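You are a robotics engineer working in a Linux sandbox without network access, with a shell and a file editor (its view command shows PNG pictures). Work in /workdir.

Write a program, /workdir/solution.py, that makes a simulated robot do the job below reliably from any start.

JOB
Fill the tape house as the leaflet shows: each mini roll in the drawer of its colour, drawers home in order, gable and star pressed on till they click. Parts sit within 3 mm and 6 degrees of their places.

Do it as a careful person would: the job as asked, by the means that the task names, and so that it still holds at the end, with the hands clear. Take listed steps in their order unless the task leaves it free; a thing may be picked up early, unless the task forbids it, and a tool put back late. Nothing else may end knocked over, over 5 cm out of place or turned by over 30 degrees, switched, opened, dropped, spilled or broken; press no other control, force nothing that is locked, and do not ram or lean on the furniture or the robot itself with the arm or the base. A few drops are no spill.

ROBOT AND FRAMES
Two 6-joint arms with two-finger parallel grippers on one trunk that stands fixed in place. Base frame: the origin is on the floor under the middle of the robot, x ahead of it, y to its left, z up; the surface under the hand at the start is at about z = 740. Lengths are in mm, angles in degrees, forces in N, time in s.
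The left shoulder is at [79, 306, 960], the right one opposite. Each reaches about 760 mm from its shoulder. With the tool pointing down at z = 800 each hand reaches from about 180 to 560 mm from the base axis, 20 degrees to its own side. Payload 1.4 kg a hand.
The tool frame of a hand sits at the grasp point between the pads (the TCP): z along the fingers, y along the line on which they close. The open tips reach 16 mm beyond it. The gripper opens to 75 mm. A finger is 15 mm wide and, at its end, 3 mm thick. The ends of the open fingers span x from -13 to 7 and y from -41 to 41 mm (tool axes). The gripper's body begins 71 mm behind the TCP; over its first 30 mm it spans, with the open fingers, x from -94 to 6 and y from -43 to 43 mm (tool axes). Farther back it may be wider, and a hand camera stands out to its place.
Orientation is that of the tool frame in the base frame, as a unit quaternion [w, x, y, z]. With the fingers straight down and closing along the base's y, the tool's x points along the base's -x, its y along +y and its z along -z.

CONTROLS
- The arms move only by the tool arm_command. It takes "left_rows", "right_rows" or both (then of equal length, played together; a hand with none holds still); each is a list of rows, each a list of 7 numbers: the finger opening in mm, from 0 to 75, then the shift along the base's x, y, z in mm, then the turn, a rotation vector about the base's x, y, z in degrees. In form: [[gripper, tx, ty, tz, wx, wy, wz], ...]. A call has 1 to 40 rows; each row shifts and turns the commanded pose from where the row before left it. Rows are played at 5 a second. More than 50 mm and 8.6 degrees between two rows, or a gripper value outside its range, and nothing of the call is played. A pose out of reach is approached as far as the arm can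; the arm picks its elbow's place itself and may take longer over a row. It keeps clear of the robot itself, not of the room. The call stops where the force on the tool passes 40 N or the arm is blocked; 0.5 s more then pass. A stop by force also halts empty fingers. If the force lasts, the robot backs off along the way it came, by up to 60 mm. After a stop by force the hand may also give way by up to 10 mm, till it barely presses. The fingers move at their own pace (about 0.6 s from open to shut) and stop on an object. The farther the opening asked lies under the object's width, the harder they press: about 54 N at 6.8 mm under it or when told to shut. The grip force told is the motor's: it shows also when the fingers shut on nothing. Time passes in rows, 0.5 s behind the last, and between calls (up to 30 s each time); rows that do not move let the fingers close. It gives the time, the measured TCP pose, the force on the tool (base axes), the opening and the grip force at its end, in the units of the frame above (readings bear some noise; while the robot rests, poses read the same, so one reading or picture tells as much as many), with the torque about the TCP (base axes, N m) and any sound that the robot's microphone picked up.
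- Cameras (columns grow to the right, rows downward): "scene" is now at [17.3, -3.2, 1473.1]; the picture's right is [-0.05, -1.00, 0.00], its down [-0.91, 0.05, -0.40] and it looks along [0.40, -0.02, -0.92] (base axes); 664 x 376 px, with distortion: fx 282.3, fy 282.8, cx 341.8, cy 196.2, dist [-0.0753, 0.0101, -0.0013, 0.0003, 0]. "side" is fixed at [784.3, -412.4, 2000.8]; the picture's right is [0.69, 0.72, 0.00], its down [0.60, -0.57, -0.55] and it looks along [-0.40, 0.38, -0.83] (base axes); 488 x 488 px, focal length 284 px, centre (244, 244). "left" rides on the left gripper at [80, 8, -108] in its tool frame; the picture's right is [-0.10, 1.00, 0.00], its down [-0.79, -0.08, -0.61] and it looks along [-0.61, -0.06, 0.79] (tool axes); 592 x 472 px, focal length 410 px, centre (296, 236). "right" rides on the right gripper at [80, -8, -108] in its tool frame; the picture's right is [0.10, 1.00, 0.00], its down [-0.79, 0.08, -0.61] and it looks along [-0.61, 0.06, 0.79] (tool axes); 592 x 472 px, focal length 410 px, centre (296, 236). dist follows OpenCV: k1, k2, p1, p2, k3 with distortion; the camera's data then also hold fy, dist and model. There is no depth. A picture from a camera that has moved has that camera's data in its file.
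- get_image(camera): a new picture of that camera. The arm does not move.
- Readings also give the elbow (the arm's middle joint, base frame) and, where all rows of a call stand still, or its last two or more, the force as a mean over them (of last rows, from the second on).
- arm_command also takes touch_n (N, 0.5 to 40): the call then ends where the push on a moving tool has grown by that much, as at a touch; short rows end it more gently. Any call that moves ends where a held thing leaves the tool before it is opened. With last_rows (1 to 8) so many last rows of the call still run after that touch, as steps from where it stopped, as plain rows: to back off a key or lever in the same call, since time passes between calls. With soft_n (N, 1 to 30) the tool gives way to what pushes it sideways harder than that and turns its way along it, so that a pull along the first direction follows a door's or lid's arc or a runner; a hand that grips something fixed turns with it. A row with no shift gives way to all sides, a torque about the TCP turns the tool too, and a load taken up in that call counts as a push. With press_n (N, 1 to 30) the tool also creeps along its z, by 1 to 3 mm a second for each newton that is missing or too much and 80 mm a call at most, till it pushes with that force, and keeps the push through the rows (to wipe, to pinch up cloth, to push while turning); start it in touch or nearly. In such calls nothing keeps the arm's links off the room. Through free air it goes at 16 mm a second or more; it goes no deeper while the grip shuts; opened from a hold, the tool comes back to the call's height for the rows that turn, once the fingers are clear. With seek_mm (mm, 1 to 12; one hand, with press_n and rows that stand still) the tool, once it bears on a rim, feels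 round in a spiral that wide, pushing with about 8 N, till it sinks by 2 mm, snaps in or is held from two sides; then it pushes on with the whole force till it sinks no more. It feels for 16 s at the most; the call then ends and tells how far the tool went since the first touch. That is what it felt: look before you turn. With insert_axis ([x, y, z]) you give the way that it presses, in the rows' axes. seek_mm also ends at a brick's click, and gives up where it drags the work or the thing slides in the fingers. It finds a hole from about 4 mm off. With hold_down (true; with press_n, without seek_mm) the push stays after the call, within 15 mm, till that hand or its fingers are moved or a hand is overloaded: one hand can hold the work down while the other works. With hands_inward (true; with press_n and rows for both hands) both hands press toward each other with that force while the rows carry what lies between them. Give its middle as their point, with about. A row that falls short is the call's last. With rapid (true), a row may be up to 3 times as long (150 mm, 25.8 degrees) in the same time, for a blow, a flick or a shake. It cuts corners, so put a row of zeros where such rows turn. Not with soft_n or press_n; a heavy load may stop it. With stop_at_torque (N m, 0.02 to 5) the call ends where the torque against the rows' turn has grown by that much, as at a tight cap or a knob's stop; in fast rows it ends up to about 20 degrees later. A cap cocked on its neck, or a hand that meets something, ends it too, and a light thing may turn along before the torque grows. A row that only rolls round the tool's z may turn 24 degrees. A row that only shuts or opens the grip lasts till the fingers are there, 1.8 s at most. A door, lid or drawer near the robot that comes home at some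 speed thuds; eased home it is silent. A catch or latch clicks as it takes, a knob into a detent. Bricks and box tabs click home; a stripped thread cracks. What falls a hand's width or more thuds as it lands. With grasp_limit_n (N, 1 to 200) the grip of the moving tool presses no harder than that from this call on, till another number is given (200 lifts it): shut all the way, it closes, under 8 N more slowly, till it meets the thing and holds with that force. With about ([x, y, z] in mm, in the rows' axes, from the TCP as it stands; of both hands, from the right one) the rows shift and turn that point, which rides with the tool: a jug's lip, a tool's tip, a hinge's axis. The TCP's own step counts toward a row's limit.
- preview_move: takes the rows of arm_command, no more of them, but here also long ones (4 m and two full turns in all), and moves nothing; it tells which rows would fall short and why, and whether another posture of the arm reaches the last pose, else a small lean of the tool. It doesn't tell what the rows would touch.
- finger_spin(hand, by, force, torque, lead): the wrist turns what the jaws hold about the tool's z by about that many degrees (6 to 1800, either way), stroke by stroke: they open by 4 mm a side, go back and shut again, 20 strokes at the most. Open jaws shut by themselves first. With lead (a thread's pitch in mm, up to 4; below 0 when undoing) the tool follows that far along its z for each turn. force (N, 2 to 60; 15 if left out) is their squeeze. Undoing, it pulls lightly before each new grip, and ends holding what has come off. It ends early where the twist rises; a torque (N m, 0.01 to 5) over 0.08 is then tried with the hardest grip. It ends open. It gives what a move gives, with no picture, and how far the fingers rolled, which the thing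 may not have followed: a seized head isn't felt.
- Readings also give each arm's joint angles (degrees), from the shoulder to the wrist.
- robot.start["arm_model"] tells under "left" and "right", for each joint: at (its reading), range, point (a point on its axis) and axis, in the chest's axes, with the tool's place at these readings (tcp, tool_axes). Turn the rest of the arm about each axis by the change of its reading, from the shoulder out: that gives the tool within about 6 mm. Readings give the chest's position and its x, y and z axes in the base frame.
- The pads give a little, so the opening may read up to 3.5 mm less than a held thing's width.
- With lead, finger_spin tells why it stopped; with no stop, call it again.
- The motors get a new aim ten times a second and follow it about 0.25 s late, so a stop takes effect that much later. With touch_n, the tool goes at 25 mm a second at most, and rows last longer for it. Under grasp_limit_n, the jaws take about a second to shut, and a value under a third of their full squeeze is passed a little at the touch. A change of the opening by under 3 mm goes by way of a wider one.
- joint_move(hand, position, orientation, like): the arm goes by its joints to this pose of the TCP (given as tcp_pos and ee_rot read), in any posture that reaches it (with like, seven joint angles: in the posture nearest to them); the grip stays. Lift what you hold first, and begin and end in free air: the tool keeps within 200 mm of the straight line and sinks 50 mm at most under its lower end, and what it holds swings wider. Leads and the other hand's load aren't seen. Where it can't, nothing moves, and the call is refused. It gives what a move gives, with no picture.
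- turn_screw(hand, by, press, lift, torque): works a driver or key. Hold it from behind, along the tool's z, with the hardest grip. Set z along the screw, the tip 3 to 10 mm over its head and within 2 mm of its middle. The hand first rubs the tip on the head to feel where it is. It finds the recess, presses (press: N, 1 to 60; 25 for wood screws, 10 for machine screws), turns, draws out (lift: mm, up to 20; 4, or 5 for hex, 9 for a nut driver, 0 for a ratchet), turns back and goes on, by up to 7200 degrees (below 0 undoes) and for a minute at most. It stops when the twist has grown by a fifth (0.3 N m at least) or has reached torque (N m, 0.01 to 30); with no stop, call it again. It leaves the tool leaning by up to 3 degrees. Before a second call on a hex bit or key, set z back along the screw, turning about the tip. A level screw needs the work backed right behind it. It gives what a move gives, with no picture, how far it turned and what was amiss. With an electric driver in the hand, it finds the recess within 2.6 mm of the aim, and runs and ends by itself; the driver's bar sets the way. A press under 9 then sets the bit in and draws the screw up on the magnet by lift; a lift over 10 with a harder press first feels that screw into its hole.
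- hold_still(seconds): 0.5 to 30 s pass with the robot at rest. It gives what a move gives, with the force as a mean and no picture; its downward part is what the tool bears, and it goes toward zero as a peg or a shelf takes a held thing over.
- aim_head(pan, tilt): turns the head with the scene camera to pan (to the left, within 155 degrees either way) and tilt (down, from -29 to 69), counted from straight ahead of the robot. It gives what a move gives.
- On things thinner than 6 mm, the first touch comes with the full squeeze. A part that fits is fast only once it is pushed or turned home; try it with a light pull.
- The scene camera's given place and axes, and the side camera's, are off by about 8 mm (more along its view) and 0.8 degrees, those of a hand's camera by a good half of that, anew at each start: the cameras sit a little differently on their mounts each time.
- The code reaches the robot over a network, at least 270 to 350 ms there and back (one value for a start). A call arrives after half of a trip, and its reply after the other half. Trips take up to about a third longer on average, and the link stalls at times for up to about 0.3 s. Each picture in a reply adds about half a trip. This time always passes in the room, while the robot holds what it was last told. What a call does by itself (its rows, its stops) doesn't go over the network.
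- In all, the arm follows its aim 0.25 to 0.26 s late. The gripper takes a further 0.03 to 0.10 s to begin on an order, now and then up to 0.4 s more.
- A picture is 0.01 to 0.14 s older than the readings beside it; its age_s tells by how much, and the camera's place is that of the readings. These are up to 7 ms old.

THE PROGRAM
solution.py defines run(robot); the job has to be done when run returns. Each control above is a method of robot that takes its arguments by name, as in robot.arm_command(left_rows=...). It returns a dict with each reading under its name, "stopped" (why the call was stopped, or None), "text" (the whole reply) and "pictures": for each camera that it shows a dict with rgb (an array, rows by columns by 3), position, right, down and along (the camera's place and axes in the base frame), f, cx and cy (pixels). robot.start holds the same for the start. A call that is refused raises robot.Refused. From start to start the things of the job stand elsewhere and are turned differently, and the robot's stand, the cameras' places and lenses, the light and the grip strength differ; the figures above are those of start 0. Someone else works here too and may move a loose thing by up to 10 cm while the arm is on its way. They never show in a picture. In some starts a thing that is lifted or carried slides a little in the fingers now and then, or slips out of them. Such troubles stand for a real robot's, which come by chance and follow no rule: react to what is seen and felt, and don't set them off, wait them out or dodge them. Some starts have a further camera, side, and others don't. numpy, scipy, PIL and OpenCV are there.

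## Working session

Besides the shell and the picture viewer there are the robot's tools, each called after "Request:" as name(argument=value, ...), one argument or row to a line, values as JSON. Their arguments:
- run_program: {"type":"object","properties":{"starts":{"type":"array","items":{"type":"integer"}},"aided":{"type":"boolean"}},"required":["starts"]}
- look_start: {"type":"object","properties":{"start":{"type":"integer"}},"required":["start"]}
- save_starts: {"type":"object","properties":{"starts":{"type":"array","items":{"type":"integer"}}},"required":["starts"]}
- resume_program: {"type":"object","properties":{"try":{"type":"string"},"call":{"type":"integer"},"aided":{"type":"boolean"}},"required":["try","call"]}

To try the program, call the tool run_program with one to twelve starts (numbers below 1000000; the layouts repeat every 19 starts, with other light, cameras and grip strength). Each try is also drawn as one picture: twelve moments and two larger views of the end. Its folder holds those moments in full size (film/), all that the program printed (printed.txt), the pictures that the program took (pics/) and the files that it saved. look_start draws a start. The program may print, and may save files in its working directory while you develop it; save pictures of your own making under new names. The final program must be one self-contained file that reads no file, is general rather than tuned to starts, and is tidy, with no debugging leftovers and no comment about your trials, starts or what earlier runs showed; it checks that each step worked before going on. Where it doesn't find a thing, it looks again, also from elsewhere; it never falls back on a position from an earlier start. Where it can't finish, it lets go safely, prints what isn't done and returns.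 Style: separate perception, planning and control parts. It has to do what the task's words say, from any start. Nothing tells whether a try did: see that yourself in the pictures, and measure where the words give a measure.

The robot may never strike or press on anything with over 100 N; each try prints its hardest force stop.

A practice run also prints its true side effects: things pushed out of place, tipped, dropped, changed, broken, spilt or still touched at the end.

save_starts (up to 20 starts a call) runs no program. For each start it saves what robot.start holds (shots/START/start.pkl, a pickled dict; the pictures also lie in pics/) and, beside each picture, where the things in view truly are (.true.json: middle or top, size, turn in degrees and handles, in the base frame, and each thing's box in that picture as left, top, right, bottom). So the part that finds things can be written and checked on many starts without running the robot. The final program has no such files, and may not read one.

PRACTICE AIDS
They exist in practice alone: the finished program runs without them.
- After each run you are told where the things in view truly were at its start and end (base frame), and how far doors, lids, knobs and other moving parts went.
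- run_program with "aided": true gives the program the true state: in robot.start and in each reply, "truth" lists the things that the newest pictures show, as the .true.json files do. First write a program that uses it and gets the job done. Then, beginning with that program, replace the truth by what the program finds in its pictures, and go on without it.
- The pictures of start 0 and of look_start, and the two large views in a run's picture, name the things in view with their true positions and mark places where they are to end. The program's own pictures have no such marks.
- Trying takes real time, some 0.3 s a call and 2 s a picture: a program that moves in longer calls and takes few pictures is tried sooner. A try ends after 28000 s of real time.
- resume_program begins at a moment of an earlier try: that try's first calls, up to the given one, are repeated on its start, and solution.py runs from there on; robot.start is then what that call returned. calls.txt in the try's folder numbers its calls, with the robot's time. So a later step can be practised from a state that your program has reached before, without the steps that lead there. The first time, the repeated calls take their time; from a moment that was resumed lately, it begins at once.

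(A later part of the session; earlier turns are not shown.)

```bash
cd /workdir/dev; cat src/64_moves.py src/66_steps.py
```

```text
# =============================================================================
# Planning: how to take a thing, and where to carry or slide it
# =============================================================================

class Grasp(NamedTuple):
    """The tool's pose in a thing's frame. With no width, the shut fingers push or hook the thing."""

    seat: np.ndarray
    width: float
    lift: float
    cost: float = 0.0

    @property
    def opening(self):
        return min(MAX_OPENING, self.width + 20.0) if self.width else 0.0


class Move(NamedTuple):
    cost: float
    arm: ArmModel
    grasp: Grasp
    goal: np.ndarray
    blockers: tuple = ()


def pinch(spot, depth, yaw, tilt):
    """The tool with its pads on a spot, and its tips past that spot by a depth."""
    return shift(*spot) @ pointing(yaw, tilt) @ shift(z=depth - 16.0)


def fingertip(spot, yaw, tilt, roll=0.0):
    """The tool with the front corner of its shut fingers on a spot."""
    return shift(*spot) @ pointing(yaw, tilt, roll) @ shift(-7.0, 0.0, -16.0)


def tilt_cost(tilt):
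    return tilt ** 2 / 60


def drawer_grasps():
    for tilt in (0, 15, 30, 40, 47):
        for yaw in (0, 180):
            for back in (0.0, 13.0)[:1 + (tilt > 30)]:
                seat = turn("z", yaw) @ pinch((-back, 0, 15 + tilt / 20), 9.0, 0, tilt)
                yield Grasp(seat, 48.0, 32.0, tilt_cost(tilt) + back)
            yield Grasp(pinch((-5.9, 0, 14 + tilt / 20), 8.0, yaw + 90, tilt), 59.8, 32.0, tilt_cost(tilt) + 12)


GRASPS = {
    ROLL: [Grasp(pinch((0, 0, 12.5 + tilt / 40), 4.0 + tilt / 30, yaw, tilt), 35.0, 22.0, tilt_cost(tilt))
           for tilt in (0, 15, 30, 40, 48) for yaw in range(0, 360, 20)],
    DRAWER: list(drawer_grasps()),
    HOUSE: [Grasp(pinch((28, y, 87), 12.0, yaw, tilt), 56.0, 32.0, tilt_cost(tilt) + abs(y) / 4)
            for tilt in (0, 15, 30, 45) for yaw in (90, 270) for y in (0, -54, 54, -98, 98)],
    GABLE: [Grasp(pinch((0, 0, 52), 16.0, yaw, tilt), 16.0, 48.0, tilt_cost(tilt))
            for tilt in (0, 10, 20, 30, 40, 48) for yaw in (90, 270)],
    BLOCK: [Grasp(pinch((0, 0, 11 + tilt / 12), 6.0, yaw, tilt), 50.0 if yaw % 180 else 60.0, 24.0, tilt_cost(tilt))
            for tilt in (15, 30, 40, 47) for yaw in (0, 90, 180, 270)],
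    HOLDER: [Grasp(pinch((0, y, 11 + tilt / 15), 6.0, yaw, tilt), 60.0, 24.0, tilt_cost(tilt) + abs(y) / 8)
             for tilt in (0, 25, 45) for yaw in (90, 270) for y in (0, -100, 100)],
    STAR: [*(Grasp(pinch((0, 0, 36), 12.0, yaw, tilt), 12.0, 45.0, tilt_cost(tilt))
             for tilt in (0, 15, 30, 40, 48) for yaw in (90, 270)),
           *(Grasp(pinch((0, 0, 40.4), 10.0, yaw, tilt), 45.6, 40.0, tilt_cost(tilt) + 15)
             for tilt in (0, 15, 30, 40, 48) for yaw in (0, 180))]}
STOWING_GRASP = Grasp(pinch((-21, 0, 16), 8.0, 0, 33), 48.0, 32.0)
PUSHING_SEAT, PUSHING_OPENING = fingertip((-32.7, 0, 0.3), 0, 48), 26.0
CHECKING_SEATS = {side: shift(-78.0, 20.0 * side, 48.0) @ pointing(-20.0 * side, 20.0) for side in (1, -1)}
# Stages of a drawer's way into its cubby: depth, slant (1 is the full one), and room from the wall and the floor.
BEFORE_CUBBY, POISED, NOSED_IN = (-18.0, 1.0, 4.5), (-5.0, 1.0, 4.5), (5.5, 1.0, 4.5)
GLIDES = (((9.0, 0.85, -2.0), (16.0, 0.35, -1.0)), ((22.0, 0.1, 0.2), (30.0, 0.0, 0.9)))
# The hollows of small parts: the height of the rim, the radius, and how deep a fingertip may go in.
CUPS = {ROLL: (15.0, 10.85, (7.0, 5.5, 4.0)), DRAWER: (26.0, 21.0, (12.0, 9.0, 6.0))}


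def entering(cubby, side, depth, slant, room):
    """A drawer's pose in the house's frame, with its nose up and turned away from the wall on one side."""
    corner = cubby @ shift(-24.3, side * (24.75 - room), room)
    return corner @ turn("z", -8.5 * side * slant) @ turn("y", -14.0 * slant) @ shift(depth - 24.0, -24.0 * side)


def strain(arm, tools):
    """A cost that grows as the joints near their limits."""
    left = slack(arm.solve(tools))
    return np.where(left > 2.0, 2.0 * (20.0 - left).clip(0), np.inf)


def landing_costs(space, tools, grasps):
    """What it costs to come down from above to each tool pose; infinite where the hand has no room."""
    lifts, openings = np.array([(grasp.lift, grasp.opening) for grasp in grasps]).T
    costs = strain(space.arm, tools)
    for share in (0.0, 0.5, 1.0):
        able = np.isfinite(costs)
        room = space.room(shift(z=share * lifts[able]) @ tools[able], openings[able])
        costs[able] += np.where(room > 2.0, 3.0 * (7.0 - room).clip(0), np.inf)
    return costs


def takeable(world, arm, place, grasps, ignore=()):
    """The grasps that an arm can take on a thing at some place, with their costs, the cheapest first."""
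    if not grasps:
        return []
    costs = landing_costs(Space(world, arm, ignore), place @ np.array([grasp.seat for grasp in grasps]), grasps)
    return sorted(((cost + grasp.cost, grasp) for cost, grasp in zip(costs, grasps) if np.isfinite(cost)),
                  key=lambda option: option[0])


def graspable(world, thing):
    return any(takeable(world, arm, thing.pose, GRASPS[thing.shape]) for arm in world.arms)


def plan_carry(world, thing, goals, costs, grasps=None):
    """The cheapest way to lift a thing to one of the goals, or None."""
    moves = []
    for arm in world.arms:
        space = Space(world, arm, ignore=world.family(thing))
        for cost, grasp in takeable(world, arm, thing.pose, grasps or GRASPS[thing.shape])[:12]:
            best = np.argsort(costs + strain(arm, goals @ grasp.seat))[:12]
            totals = cost + costs[best] + landing_costs(space, goals[best] @ grasp.seat, [grasp] * len(best))
            moves.append(Move(totals.min(), arm, grasp, goals[best[totals.argmin()]]))
    return min((move for move in moves if np.isfinite(move.cost)), key=lambda move: move.cost, default=None)


def free_places(world, thing, shunned):
    """Poses in easy reach where a small thing would stand well clear of the others, with their costs."""
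    spots = shift(*grid(np.arange(275.0, 600.0, 25.0), np.arange(-650.0, 651.0, 25.0), [TABLE]))
    reach = np.min([gap(spots, pose(arm.chain.shoulder)) for arm in world.arms], axis=0)
    spots = spots[(reach < 520) & (reach > 230) & (world.inside_rims(spots[:, :3, 3]) > 110)]
    others = placed(other for other in world.things if other.root is other and other is not thing)
    rim = carry(spots, prism([*circle(thing.shape.bulk.radius, 12), (0, 0)], 2, [8.0]))
    room = np.minimum(room_among(others, rim), room_among(shunned, rim) + 10)
    costs = gap(spots, thing.pose) / 6 + 2.0 * (28.0 - room).clip(0)
    best = [k for k in np.argsort(costs) if room[k] > 10][:24]
    yaws = np.arange(-180.0, 180.0, 30.0)
    return (spots[best, None] @ turn("z", yaws)).reshape(-1, 4, 4), np.add.outer(costs[best], np.abs(yaws) / 12).ravel()


def sweep(thing, goal):
    """The poses through which a thing slides to a goal."""
    length = gap(thing.pose, goal) + thing.shape.bulk.radius * np.radians(abs(wrap(yaw_of(goal) - yaw_of(thing.pose))))
    return between(thing.pose, goal, int(length / 20) + 2)


def plan_slide(world, thing, choices, score, least_gain, ignore=()):
    """The slide over the table that lowers a score most, or None. Choices are grasps, each with its goals.

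    Small parts that can be lifted away do not bar a slide; they are listed as its blockers.
    """
    family = world.family(thing)
    loose = [other for other in world.things if other.root is other and other.shape in SMALL and other is not thing
             and gap(other.pose, thing.pose) < 400 and graspable(world, other)]
    ignored = [member for other in (*loose, *ignore) for member in world.family(other)]
    fixed = placed(other for other in world.things if other not in ignored + family)
    skin, now = skin_of(family, thing.pose), score(thing.pose[None])[0]
    needed = min(6.0, room_among(fixed, carry(thing.pose[None], skin))[0] - 1.0)

    @functools.cache
    def fits(goal_bytes):
        points = carry(sweep(thing, np.frombuffer(goal_bytes).reshape(4, 4)), skin)
        return room_among(fixed, points).min() > needed and world.inside_rims(points).min() > 0

    grasps, goals_of = [grasp for grasp, _ in choices], {id(grasp): goals for grasp, goals in choices}
    options, scores_of = [], {}
    for arm in world.arms:
        for cost, grasp in takeable(world, arm, thing.pose, grasps, ignored + family * (thing.shape in SMALL))[:20]:
            goals = goals_of[id(grasp)]
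            if id(goals) not in scores_of:
                scores_of[id(goals)] = score(goals)
            scores = scores_of[id(goals)]
            totals = np.where(scores < now - least_gain, scores + (cost + strain(arm, goals @ grasp.seat)) / 3, np.inf)
            options += [Move(total, arm, grasp, goal) for total, goal in zip(totals, goals) if np.isfinite(total)]
    moves, tried = [], 0
    for move in sorted(options, key=lambda move: move.cost):
        if not fits(move.goal.tobytes()):
            continue
        tried += 1
        if len(moves) > 10 or tried > 150:
            break
        poses = sweep(thing, move.goal)
        tools = np.vstack([poses, [shift(z=move.grasp.lift) @ move.goal]]) @ move.grasp.seat
        space = Space(world, move.arm, ignored + family)
        if space.room(tools, move.grasp.opening).min() > 2.0 and np.ptp(np.diff(move.arm.solve(tools), axis=0)) < 90:
            hand = space.balls(tools, move.arm.solve(tools), np.full(len(tools), move.grasp.opening))
            blockers = tuple(other for other in loose if room_among(placed([other]), *hand).min() < 4
                             or room_among([(thing.shape, p) for p in poses], skin_of([other], np.eye(4))[None]) < 7)
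            moves.append(move._replace(cost=move.cost + 25.0 * len(blockers), blockers=blockers))
    return min(moves, key=lambda move: move.cost, default=None)


def hooks(world, thing):
    """Ways to put the shut fingers into a roll or a drawer, each with the goals that it may be drawn to."""
    rim, radius, depths = CUPS[thing.shape]
    shoulder = min((arm.chain.shoulder for arm in world.arms), key=lambda spot: gap(pose(spot), thing.pose))
    outward = upright(*thing.pose[:3, 3], np.degrees(np.arctan2(*(thing.pose[:2, 3] - shoulder[:2])[::-1])))
    angles, ways = grid(np.arange(0.0, 360.0, 15.0), (25.0, 45.0, 70.0, 100.0, 140.0, 190.0))
    goals = shift(ways * np.cos(np.radians(angles)), ways * np.sin(np.radians(angles))) @ thing.pose
    for yaw, tilt, roll in zip(*grid((-25, 0, 25), (20, 35, 45, 50, 55, 60), (0, -40, 40, -75, 75, -100, 100))):
        tool = pointing(yaw, tilt, roll)
        points = carry(tool, HOOK_POINTS)
        for rank, depth in enumerate(depths):
            sunk = points[points[:, 2] < points[:, 2].min() + depth]
            middle = (sunk.min(axis=0) + sunk.max(axis=0)) / 2
            spare = radius - np.linalg.norm((sunk - middle)[:, :2], axis=1).max()
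            if spare > 0.5:
                spot = (-max(0.0, spare - 2), 0.0, rim - depth / 2)
                cost = tilt_cost(tilt) + abs(roll) / 8 + 5.0 * max(0.0, 3 - spare) + 10.0 * rank
                yield Grasp(inverse(thing.pose) @ outward @ pose(spot - middle) @ tool, 0.0, 20.0, cost), goals


HOOK_POINTS = np.vstack([finger.bulk.surface(1.5) for finger in FINGERS.values()])
HOOK_POINTS = HOOK_POINTS[HOOK_POINTS[:, 2] > -12]


def remoteness(world, places):
    """How hard a small part is to get at: its distance from the nearer shoulder, and more behind a large thing."""
    ways = np.array([arm.chain.shoulder for arm in world.arms])[:, None] * (1, 1, 0) - places[:, :3, 3] * (1, 1, 0)
    way = ways[np.linalg.norm(ways, axis=2).argmin(axis=0), np.arange(len(places))]
    reach = np.linalg.norm(way, axis=1)
    line = places[:, None, :3, 3] + (way / reach[:, None])[:, None] * np.arange(30, 150, 15)[:, None]
    large = placed(thing for thing in world.things if thing.shape not in SMALL)
    hidden = (36.0 - room_among(large, line + (0, 0, 8))).clip(0, 60)
    return np.maximum(reach, 560 + reach / 20) + 2.0 * hidden


def awkwardness(places, holds):
    """How hard a thing is to take at these places, by the best of some holds (arms, each with a grasp)."""
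    return np.min([grasp.cost / 3 + 3.0 * (15.0 - slack(arm.solve(places @ grasp.seat))).clip(0)
                   for arm, grasp in holds], axis=0)


def swings(world, thing):
    """Ways to swing a long thing about one end with the shut fingers at the other, each with its goals."""
    front, back = thing.shape.bulk.bounds[:, 0]
    middle, half = shift((front + back) / 2), (back - front) / 2
    full = bool(world.borne_by(thing))
    for face, end, yaw, tilt in zip(*grid((0, 180), (1, -1), (-40, -20, 0, 20, 40), (30, 38, 48))):
        pivot = thing.pose @ middle @ turn("z", face) @ shift(y=-end * 110.0)
        slant = math.tan(math.radians(tilt)) * math.cos(math.radians(yaw))
        touches = [((-half - 14.0, end * 100, 5.0), -end)]
        if thing.shape is HOLDER:
            touches.append(((13 + 20 * slant, end * 92, 20.0) if full else (35 + 11 * slant, end * 100, 5.0), end))
        for spot, sense in touches:
            seat = middle @ turn("z", face) @ fingertip(spot, yaw, tilt)
            goals = pivot @ turn("z", sense * np.arange(10.0, 66.0, 5.0)) @ inverse(pivot) @ thing.pose
            yield Grasp(seat, 0.0, 30.0, 30 + tilt_cost(tilt) + abs(yaw) / 2), goals


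def shoves(world, thing, home):
    """All ways to slide a large thing, with goals around its place and around a home."""
    x, y, yaw = grid((0, -40, -80, -140, 40, 80, 140), (0, -50, 50, -110, 110), np.arange(-90, 91, 15))
    goals = shift(x, y) @ thing.pose @ turn("z", yaw)
    x, y, yaw = grid((0, -30, -70, 30, 70, 120), (0, -35, 35, -90, 90), np.arange(-180, 180, 15))
    middle = shift(thing.shape.bulk.centre[0])
    goals = np.vstack([goals, shift(x, y) @ home @ middle @ turn("z", yaw) @ inverse(middle)])
    goals = goals[np.abs(wrap(yaw_of(goals) - yaw_of(thing.pose))) < 130]
    grasps = GRASPS[thing.shape]
    if thing.shape is HOLDER and world.borne_by(thing):
        grasps = [grasp._replace(seat=GABLE_IN_HOLDER @ grasp.seat, cost=grasp.cost + 60) for grasp in GRASPS[GABLE]]
    return [(grasp, goals) for grasp in grasps] + ([] if thing.shape is BLOCK else list(swings(world, thing)))


def zone(points, height):
    """The patch of the table that lies under those of some points that are lower than a height, as an obstacle."""
    spots = points[points[..., 2] < TABLE + height][:, :2]
    spots = (spots[:, None] + circle(10.0, 6)).reshape(-1, 2).round(-1)
    return Shape([prism(spots[ConvexHull(spots).vertices], 2, (-200, 200))], 1000.0), shift(z=TABLE)


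def swept(world, thing, move, height):
    """The zone through which a thing and the hand pass in a slide."""
    poses = sweep(thing, move.goal)
    tools = poses @ move.grasp.seat
    hand, radii = Space(world, move.arm).balls(tools, move.arm.solve(tools), np.full(len(tools), move.grasp.opening))
    hand[..., 2] -= radii
    return zone(np.concatenate([hand, carry(poses, thing.shape.skin)], axis=1), height)


def intrusion(zones, shape, places):
    """How deep a shape at each of these places lies in some zones."""
    points = carry(places, shape.skin[::5])
    depths = [(8.0 - area.bulk.distance(carry(inverse(place), points.reshape(-1, 3)))).clip(0) for area, place in zones]
    depths = np.sum(depths, axis=0).reshape(len(places), -1)
    return depths.max(axis=1) + 2.0 * depths.mean(axis=1)
# =============================================================================
# Planning: the steps of the job
# =============================================================================

WORK_ZONE = Shape([box((-205, 95), (-150, 150), (0, 30))], 50.0)
WORK_PLACE = upright(440.0, 20.0, TABLE, 0.0)


def astray(places):
    """How far poses of the house are from those at which both arms can work on it."""
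    middles = (places @ shift(42.0))[..., :2, 3] - (WORK_PLACE @ shift(42.0))[:2, 3]
    return np.linalg.norm(middles * (1.0, 0.7), axis=-1) + 2.0 * np.abs(yaw_of(places))


def displacement(shape, places, home):
    """How far the corners of a shape are from where they would be at its home, at the most."""
    corners = box(*shape.bulk.bounds.T)
    return np.linalg.norm(carry(places, corners) - carry(home, corners), axis=-1).max(axis=-1)


def handy(world, house, thing):
    """Whether a small part could be taken with the house at its work place."""
    grasps = GRASPS[thing.shape]
    for arm in world.arms:
        space = Space(world, arm, ignore=world.family(house))
        space.obstacles += [(HOUSE, shift(x) @ WORK_PLACE) for x in (0, 25)] * bool(thing.pose[0, 3] > 560)
        if np.isfinite(landing_costs(space, thing.pose @ np.array([grasp.seat for grasp in grasps]), grasps)).any():
            return True
    return False


def plan_house_slide(world, house):
    """A slide that brings the house nearer to its work place, or else one after which it can be gripped."""
    holds = list(itertools.product(world.arms, GRASPS[HOUSE]))
    choices = shoves(world, house, WORK_PLACE)
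    return (plan_slide(world, house, [choice for choice in choices if choice[0].width], astray, 12.0)
            or plan_slide(world, house, choices, lambda places: awkwardness(places, holds), 3.0))


def plan_fetching(world, thing, ignore=()):
    """A way to draw a small part nearer by its hollow."""
    return plan_slide(world, thing, list(hooks(world, thing)), lambda places: remoteness(world, places), 10.0, ignore)


def plan_way(world, thing):
    """A large thing that bars the way to a small part, and the zone that it has to leave; or None."""
    movable = [other for other in world.things if other.shape in (HOUSE, HOLDER, BLOCK)]
    for ignore in (*([other] for other in movable), movable):
        ignored = [member for other in ignore for member in world.family(other)]
        moves = [Move(cost, arm, grasp, thing.pose) for arm in world.arms
                 for cost, grasp in takeable(world, arm, thing.pose, GRASPS[thing.shape], ignored)]
        move = min(moves, key=lambda move: move.cost, default=None) or plan_fetching(world, thing, ignore)
        if move:
            way = swept(world, thing, move, 100.0)
            return max(ignore, key=lambda other: intrusion([way], other.shape, other.pose[None])[0]), way
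    return None


def plan_clearing(world, thing, shunned):
    """A way to lift a small part to a free place outside the shunned shapes."""
    return plan_carry(world, thing, *free_places(world, thing, shunned))


def plan_setting_down(world, arm):
    """A free place for what an arm holds, or None."""
    goals, costs = free_places(world, arm.load, [])
    space = Space(world, arm, ignore=world.family(arm.load))
    costs += landing_costs(space, goals @ inverse(arm.load.place), [arm.grasp] * len(goals))
    return goals[costs.argmin()] if np.isfinite(costs).any() else None


def insertion_cost(world, arm, house, drawer, side):
    cubby = CUBBIES[drawer.name]
    stages = np.array([entering(cubby, side, *stage) for stage in (BEFORE_CUBBY, *GLIDES[0], *GLIDES[1])])
    pushes = cubby @ shift(np.array([5.0, -45.0])) @ PUSHING_SEAT
    tools = house.pose @ np.vstack([stages @ STOWING_GRASP.seat, pushes, [cubby @ CHECKING_SEATS[arm.chain.side]]])
    room = Space(world, arm, ignore=world.family(house) + world.family(drawer)).room(tools, 60.0).min()
    return strain(arm, tools).max() + 3.0 * max(0.0, 8.0 - room) if room > 2.0 else np.inf


def plan_stowing(world, house, drawer):
    """The cost, the arm and the leading side for taking a drawer into its cubby."""
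    options = []
    for arm in world.arms:
        for cost, _ in takeable(world, arm, drawer.pose, [STOWING_GRASP], world.family(drawer)):
            options += [(cost + insertion_cost(world, arm, house, drawer, side), arm, side) for side in (1, -1)]
    return min(options, key=lambda option: option[0], default=(np.inf, None, 0))


def at_station(house, drawer):
    return (np.abs((inverse(house.pose) @ drawer.pose)[:2, 3] - (-105, 0)) < (30, 70)).all()


def plan_station(world, house, drawer):
    """A way to set a drawer down before the house, ready to be put in, or else turned toward that."""
    x, y, yaw = grid((-90, -105, -120), (-60, 0, 60), np.arange(-180, 180, 15))
    goals = house.pose @ upright(x, y, 0, yaw)
    others = placed(thing for thing in world.things if thing.root is not drawer)
    free = room_among(others, carry(goals, DRAWER.skin)) > 12
    taking = np.min([landing_costs(Space(world, arm, world.family(drawer)), goals @ STOWING_GRASP.seat,
                                   [STOWING_GRASP] * len(goals)) for arm in world.arms], axis=0)
    costs = np.minimum(2.0 * taking, 100.0) + np.abs(yaw) + np.abs(y) / 10 + (x + 120) / 3
    return plan_carry(world, drawer, goals[free], costs[free])


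def over_rim(grip, yaw):
    """A roll's pose in a drawer's frame, at which the fingers that hold it stay just above the rim."""
    return upright(0, 0, 29.5 - carry(grip, HOOK_POINTS)[:, 2].min(), yaw)


def plan_drop(world, roll, drawer):
    """A way to carry a roll over a drawer, with the fingers' tips just above its rim."""
    moves, place = [], drawer.pose
    for arm in world.arms:
        space = Space(world, arm, ignore=[roll, drawer])
        space.obstacles.append((DRAWER, shift(z=-9.0) @ place))
        yaws = np.arange(-180.0, 180.0, 20.0)
        for cost, grasp in takeable(world, arm, roll.pose, [g for g in GRASPS[ROLL] if g.cost <= tilt_cost(30)])[:8]:
            goals = place @ over_rim(grasp.seat, yaws)
            totals = cost + landing_costs(space, goals @ grasp.seat, [grasp] * len(goals))
            totals += np.abs(arm.solve(goals @ grasp.seat) - arm.solve(roll.pose @ grasp.seat))[:, 5] / 20
            moves.append(Move(totals.min(), arm, grasp, goals[totals.argmin()]))
    return min((move for move in moves if np.isfinite(move.cost)), key=lambda move: move.cost, default=None)
```

```bash
cd /workdir/dev; cat src/70_control.py src/75_skills.py
```

```text
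# =============================================================================
# Control: moving a soft arm with friction in its joints
# =============================================================================

class Trouble(Exception):
    """A step did not go as planned."""


class NoWay(Trouble):
    """No clear way was found; nothing has moved."""


class Arm(ArmModel):
    """Moves one arm. Each joint is aimed ahead of its path by what its friction holds it back."""

    DRAG = np.array([0.26, 0.21, 0.42, 0.41, 0.34, 0.39]) + ArmModel.BACKLASH
    DRAG_BY_LOAD = np.array([0.0, 0.07, 0.0, 0.0, 0.0, 0.0])
    SAG = np.array([0.0, 0.0, 0.14, 0.06, 0.0, 0.0])
    SCATTER = np.array([0.09, 0.2, 0.3, 0.24, 0.14, 0.13])

    def __init__(self, robot, name, world):
        super().__init__(name, np.round(robot.start["chest position"]), world.estimate)
        self.robot, self.world = robot, world
        self.take(robot.start)
        self.aim = self.joints
        self.tool_from_camera = inverse(camera_of(robot.start["pictures"][name])) @ self.chain.tool(self.joints)
        self.aim_error = Estimate()
        self.aim_error.add(np.zeros(6), floating(0.7, 0.1))
        self.grip = MAX_OPENING
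        self.load = self.grasp = None
        world.arms.append(self)

    def take(self, reply):
        joints = np.delete(reply[f"{self.name}_joint angles"], 2)
        self.read(self.chain.sharpen(joints, reply[f"{self.name}_tcp_pos"]), reply[f"{self.name}_gripper_width"])
        self.force = np.array(reply[f"{self.name}_ft_force"])

    def play(self, aims, grip=None, **options):
        """Plays joint aims, one to a row, and returns the reply."""
        self.grip = self.grip if grip is None else grip
        targets = self.chain.tool(np.vstack([self.aim, aims]))
        rows = []
        for before, after in zip(targets, targets[1:]):
            step = np.r_[after[:3, 3] - before[:3, 3], turn_vector(after[:3, :3] @ before[:3, :3].T)]
            parts = math.ceil(max(np.linalg.norm(step[:3]) / 49.5, np.linalg.norm(step[3:]) / 8.5, 1))
            rows += [[float(self.grip), *(step / parts).tolist()]] * parts
        for first in range(0, len(rows), 40):
            reply = self.robot.arm_command(**{f"{self.name}_rows": rows[first:first + 40]}, **options)
            for arm in self.world.arms:
                arm.take(reply)
            if reply["stopped"] or "out of reach" in reply["text"]:
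                self.aim = self.joints
                self.aim_error.loosen(np.arange(6), floating(3.0, 0.6))
                raise Trouble(f"the {self.name} arm stopped: {reply['stopped'] or 'out of reach'}")
        self.aim = aims[-1]
        return reply

    def paced(self, tools, speed):
        """The joint angles along a path of tool poses, one for each row, eased in and out."""
        joints = self.solve(tools)
        if slack(joints + (0, 0, 12, 0, 0, 0)).min() < -6.0:
            raise NoWay("a pose is out of reach")
        joints = unstretched(joints)
        ways = np.linalg.norm(np.diff(tools[:, :3, 3], axis=0), axis=1)
        turns = np.linalg.norm(turn_vector(tools[1:, :3, :3] @ tools[:-1, :3, :3].swapaxes(1, 2)), axis=1)
        swings = np.abs(np.diff(joints, axis=0)).max(axis=1)
        progress = np.r_[0.0, np.cumsum(np.maximum(ways, 5.5 * np.maximum(turns, swings)) + 1e-6)]
        ease = 2 + (speed > 100)
        rows = np.arange(math.ceil(5 * progress[-1] / speed) + ease - 1)
        steps = np.minimum(np.minimum(rows + 1, len(rows) - rows), ease)
        marks = np.cumsum(steps) / steps.sum() * progress[-1]
        return np.stack([np.interp(marks, progress, column) for column in joints.T], axis=1)

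    @property
    def angles(self):
        """The joints' readings without their backlash."""
        return self.joints - self.BACKLASH * self.heading

    def led(self, path):
        """The aims that draw the joints along a path. A joint with no way to go keeps its aim."""
        aims, last = [self.aim], self.angles
        for joints, load in zip(path, self.chain.loads(path)):
            moving = np.abs(joints - last) > 0.03
            lead = (self.DRAG + self.DRAG_BY_LOAD * np.abs(load)) * np.sign(joints - last) - self.SAG
            aims.append(np.where(moving, joints + lead, aims[-1]))
            last = np.where(moving, joints, last)
        return np.array(aims[1:])

    def nudge(self, goal, spot, lever):
        """A small correction by as few joints as will do, as each one that moves comes to rest a little off.

        What counts is the place of a spot in the tool's frame, and the turn at a lever's length.
        """
        centred = step_map(pose(-carry(self.pose, spot)))
        weights = np.repeat([1.0, np.radians(lever)], 3)
        rates = weights[:, None] * (centred @ self.chain.twists(self.frames(self.joints)))
        miss = weights * (centred @ step_map(self.pose) @ to_step(inverse(self.pose) @ goal))
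        options = []
        for chosen in itertools.product((0, 1), repeat=6):
            step = np.linalg.lstsq(rates * chosen, miss, rcond=0.02)[0]
            scatter = (rates * chosen * self.SCATTER) ** 2
            options.append((((rates @ step - miss) ** 2).sum() + scatter.sum() + 0.02 * step @ step, step))
        step = min(options[1:], key=lambda option: option[0])[1]
        self.move(unstretched(self.angles + np.outer((0.5, 1.0, 1.0), step)))

    def follow(self, tools, speed=200.0, grip=None, **options):
        return self.move(self.paced(tools, speed), grip, **options)

    def move(self, path, grip=None, touching=False, **options):
        before = self.aim
        reply = self.play(self.led(path), grip, **options)
        if touching:
            self.aim_error.loosen(np.arange(6), floating(1.5, 0.5))
        else:
            self.check_aim(path[-1], self.aim != before)
        return reply

    def check_aim(self, goal, moved):
        """Rows are relative, so the robot's aim is known only from where free moves come to rest."""
        frames = self.chain.frames(self.aim)
        rates = np.linalg.solve(self.chain.twists(frames), step_map(pose(frames[-1][:3, 3])))
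        rates[:, 3:] = rates[:, 3:] @ frames[-1][:3, :3]
        self.aim_error.absorb(rates[moved], (self.angles - goal)[moved], np.diag((1.5 * self.SCATTER[moved]) ** 2))
        self.aim = self.aim + rates @ self.aim_error.mean
        self.aim_error.loosen(np.arange(6), floating(0.12, 0.04))
        self.aim_error.mean[:] = 0.0

    def straight(self, *goals, speed=80.0, **options):
        corners = [self.pose, *goals]
        return self.follow(np.concatenate([between(a, b, 6) for a, b in zip(corners, goals)]), speed, **options)

    def travel(self, goal, grip=None, speed=200.0, alone=True):
        for other in self.world.arms:
            if alone and other is not self:
                other.park()
        opening = self.opening if grip is None else max(grip, self.opening)
        tools = route(Space(self.world, self, with_other_hand=True), self.pose, goal, opening)
        if tools is None:
            raise NoWay(f"the {self.name} arm finds no clear way")
        self.follow(tools, speed, grip)

    def set_grip(self, grip, **options):
        return self.play([self.aim], grip, **options)

    def picture(self):
        data = self.robot.get_image(camera=self.name)["pictures"][self.name]
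        self.read(self.chain.solve(camera_of(data) @ self.tool_from_camera), self.opening)
        return Picture(data)

    def look(self, *wanted):
        return self.world.observe(self, self.picture(), wanted)

    def park(self):
        rest = upright(*self.chain.shoulder[:2], 1010.0, 12.0 * self.chain.side) @ shift(190.0) @ FINGERS_DOWN
        if np.abs(self.solve(rest) - self.joints).max() > 8:
            self.travel(rest, alone=False)
# =============================================================================
# Control: taking, carrying and sliding things, guided by the hand's camera
# =============================================================================

def misfit(a, b, lever=40.0):
    """How far apart two poses are, with their turn counted at a lever's length."""
    step = to_step(inverse(a) @ b)
    return np.linalg.norm(np.r_[step[:3], lever * np.radians(step[3:])])


def watch(arm, *things):
    """Takes a picture in which the things have to show, and a second one if they do not."""
    for _ in range(2):
        arm.look()
        unseen = [thing for thing in things if not arm.world.shows(thing)]
        if not unseen:
            return
    unseen[0].missed += LOST
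    raise Trouble(f"the {unseen[0]} does not show where it should")


def settle(arm, goal, things, tolerance, tries=3, lever=15.0):
    """Looks and corrects till the tool is at a goal, which is a function of the estimate."""
    planned = goal()
    for left in range(tries, -1, -1):
        watch(arm, *things)
        if misfit(planned, goal()) > 25:
            raise Trouble(f"the {things[0]} has moved")
        spot = arm.load.place if arm.load else shift(z=10.0)
        miss = misfit(arm.pose @ spot, goal() @ spot, lever)
        if miss < tolerance or not left:
            return miss
        if miss > 6.0:
            arm.straight(goal(), speed=30.0)
        else:
            arm.nudge(goal(), spot[:3, 3], lever)


def reach(arm, thing, grasp):
    """Brings the hand down to a grasp."""
    def tool(height=0.0):
        return shift(z=height) @ thing.pose @ grasp.seat

    arm.travel(tool(grasp.lift), grip=grasp.opening)
    settle(arm, lambda: tool(grasp.lift), [thing], 5.0 if grasp.width else 1.5)
    arm.straight(tool(), speed=45.0)
    if grasp.width:
        settle(arm, tool, [thing], 2.0, tries=1)


def clasp(arm, thing, grasp):
    """Shuts the fingers on a thing, which lines it up between the pads."""
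    arm.set_grip(0.0, grasp_limit_n=25.0 if thing.shape in SMALL else 50.0)
    if not -5.0 < arm.opening - grasp.width < 2.5:
        arm.set_grip(grasp.opening)
        raise Trouble(f"the fingers did not close on the {thing} as they should")
    along_pads = to_step(inverse(arm.pose) @ thing.pose @ grasp.seat) * (1, 0, 1, 0, 1, 0)
    closing = np.abs(grasp.seat[:3, 1])
    play = np.r_[3.0 - 2.6 * closing, 0.7 + 3.0 * closing]
    thing.put(arm, from_step(along_pads) @ inverse(grasp.seat), play / 3, play)
    arm.load, arm.grasp = thing, grasp


def release(arm, opening):
    """Opens the fingers, and returns the pose in which they leave their load."""
    place = arm.load.pose
    arm.set_grip(min(MAX_OPENING, opening))
    arm.load.put_on_table(place, sliding(2.0, 2.0))
    arm.load = None
    return place


def lose(arm):
    """Notes that the load has slipped from the fingers."""
    arm.load.put_on_table(arm.load.pose, sliding(30.0, 30.0))
    arm.load.missed, arm.load = LOST, None


def rise(arm, height, speed=60.0):
    arm.straight(shift(z=height) @ arm.pose, speed=speed)


def pick(arm, thing, grasp, height=12.0):
    reach(arm, thing, grasp)
    clasp(arm, thing, grasp)
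    rise(arm, height, speed=40.0)
    watch(arm, thing)


def set_down(arm, goal):
    """Carries the load to a pose on the table, and lets it go there."""
    thing, grasp = arm.load, arm.grasp
    arm.travel(shift(z=13.0) @ goal @ inverse(thing.place))
    watch(arm, thing)
    arm.straight(shift(z=-0.5) @ goal @ inverse(thing.place), speed=30.0, touching=True)
    release(arm, grasp.opening)
    rise(arm, grasp.lift)
    watch(arm, thing)


def carry_out(thing, move):
    pick(move.arm, thing, move.grasp)
    set_down(move.arm, move.goal)


def slide(thing, move):
    """Slides a thing over the table, in a grip or before the shut fingers."""
    arm, grasp = move.arm, move.grasp
    reach(arm, thing, grasp)
    tools = sweep(thing, move.goal) @ grasp.seat
    if grasp.width:
        clasp(arm, thing, grasp)
        arm.follow(tools, speed=70.0, touching=True)
        release(arm, grasp.opening)
    else:
        thing.put_on_table(move.goal, sliding(6.0, 5.0))
        arm.follow(tools, speed=50.0, touching=True)
    rise(arm, grasp.lift)
    arm.look(arm.world.sought_as(thing))
    watch(arm, thing)


# =============================================================================
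# Control: rolls into drawers, drawers into cubbies
# =============================================================================

def drop_in(arm, drawer, yaw):
    """Lets the held roll go just inside a drawer's rim, turned by a yaw in the drawer's frame."""
    roll = arm.load

    def tool(height):
        grip = inverse(roll.place)
        return shift(z=height) @ drawer.pose @ over_rim(grip, yaw) @ grip

    arm.travel(tool(16.0))
    settle(arm, lambda: tool(16.0), [drawer, roll], 3.0)
    arm.straight(tool(0.0), speed=25.0)
    settle(arm, lambda: tool(0.0), [drawer, roll], 1.3, tries=5)
    release(arm, 47.0)
    if arm.opening < 44.0:
        arm.set_grip(25.0)
    roll.put(drawer, ROLL_SEAT, sliding(2.0, 0.0) + floating(0.3, 0.3), sliding(2.0, 0.0))
    rise(arm, 16.0)
    watch(arm, drawer, roll)


class Entry:
    """Leads a held drawer into its cubby: one corner first, then along the wall and the floor that it meets.

    The house slides at a light touch, so the drawer is not pushed on before it is seen to be in line.
    """

    def __init__(self, arm, house, side):
        self.arm, self.house, self.side = arm, house, side
        self.drawer, self.cubby = arm.load, CUBBIES[arm.load.name]

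    def tool(self, stage):
        return self.house.pose @ entering(self.cubby, self.side, *stage) @ inverse(self.drawer.place)

    def corner(self):
        """The leading corner's depth in the cubby, and its room from the wall and the floor."""
        x, y, z = carry(inverse(self.house.pose @ self.cubby) @ self.drawer.pose, (24, 24 * self.side, 0))
        return x + 24.3, (24.75 - self.side * y, z - 0.3)

    def feel(self, *stages):
        self.arm.straight(*map(self.tool, stages), speed=20.0, touching=stages[-1] != NOSED_IN)
        self.house.loosen(sliding(1.0, 0.5))
        watch(self.arm, self.house, self.drawer)
        return self.corner()

    def lodge(self):
        for room in (NOSED_IN[2], -2.5, -4.0, -5.5):
            depth, rooms = self.feel((*NOSED_IN[:2], room))
            if depth < 1.0 or min(rooms) < -1.2:
                return False
            if max(rooms) < 1.8:
                return True
        return False

    def run(self):
        arm, things = self.arm, [self.house, self.drawer]
        arm.travel(self.tool(BEFORE_CUBBY))
        settle(arm, lambda: self.tool(BEFORE_CUBBY), things, 5.0)
        for _ in range(4):
            arm.straight(self.tool(POISED), speed=25.0)
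            settle(arm, lambda: self.tool(POISED), things, 1.6)
            if self.lodge() and all(self.feel(*stages)[0] > stages[-1][0] - 6.0 for stages in GLIDES):
                seat = self.cubby @ shift(self.corner()[0] - 48.3, 0.0, 0.5)
                release(arm, 60.0)
                return self.drawer.put(self.house, seat, IN_CUBBY, IN_CUBBY)
            arm.straight(shift(-12.0 - self.corner()[0]) @ arm.pose, speed=25.0, touching=True)
            watch(arm, *things)
        raise Trouble(f"the {self.drawer} catches on the house")


IN_CUBBY = np.array([2.5, 0.5, 0.25, 0.2, 0.3, 1.0])


def sticking_out(drawer):
    return -(inverse(CUBBIES[drawer.name]) @ drawer.place)[0, 3]


def push_home(arm, house, drawer):
    """Pushes a drawer's front, to either side of its knob, till it is seen to be flush with the house."""
    cubby = CUBBIES[drawer.name]

    def tool(out):
        return house.pose @ cubby @ shift(-out) @ PUSHING_SEAT

    for past in (4.0, 6.0, 8.0):
        if misfit(arm.pose, tool(sticking_out(drawer))) > 40:
            arm.travel(tool(sticking_out(drawer) + 26.0), grip=PUSHING_OPENING)
        else:
            arm.straight(tool(sticking_out(drawer) + 16.0), speed=50.0)
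            arm.set_grip(PUSHING_OPENING)
        watch(arm, house)
        arm.straight(tool(sticking_out(drawer) + 4.0), tool(-past), speed=25.0, touching=True)
        drawer.put(house, cubby @ shift(z=0.5), IN_CUBBY, IN_CUBBY)
        house.loosen(sliding(1.5, 0.7))
        arm.straight(tool(20.0), house.pose @ cubby @ CHECKING_SEATS[arm.chain.side], speed=150.0)
        watch(arm, house, drawer)
        if sticking_out(drawer) < 1.8:
            return
    raise Trouble(f"the {drawer} does not go home")
```

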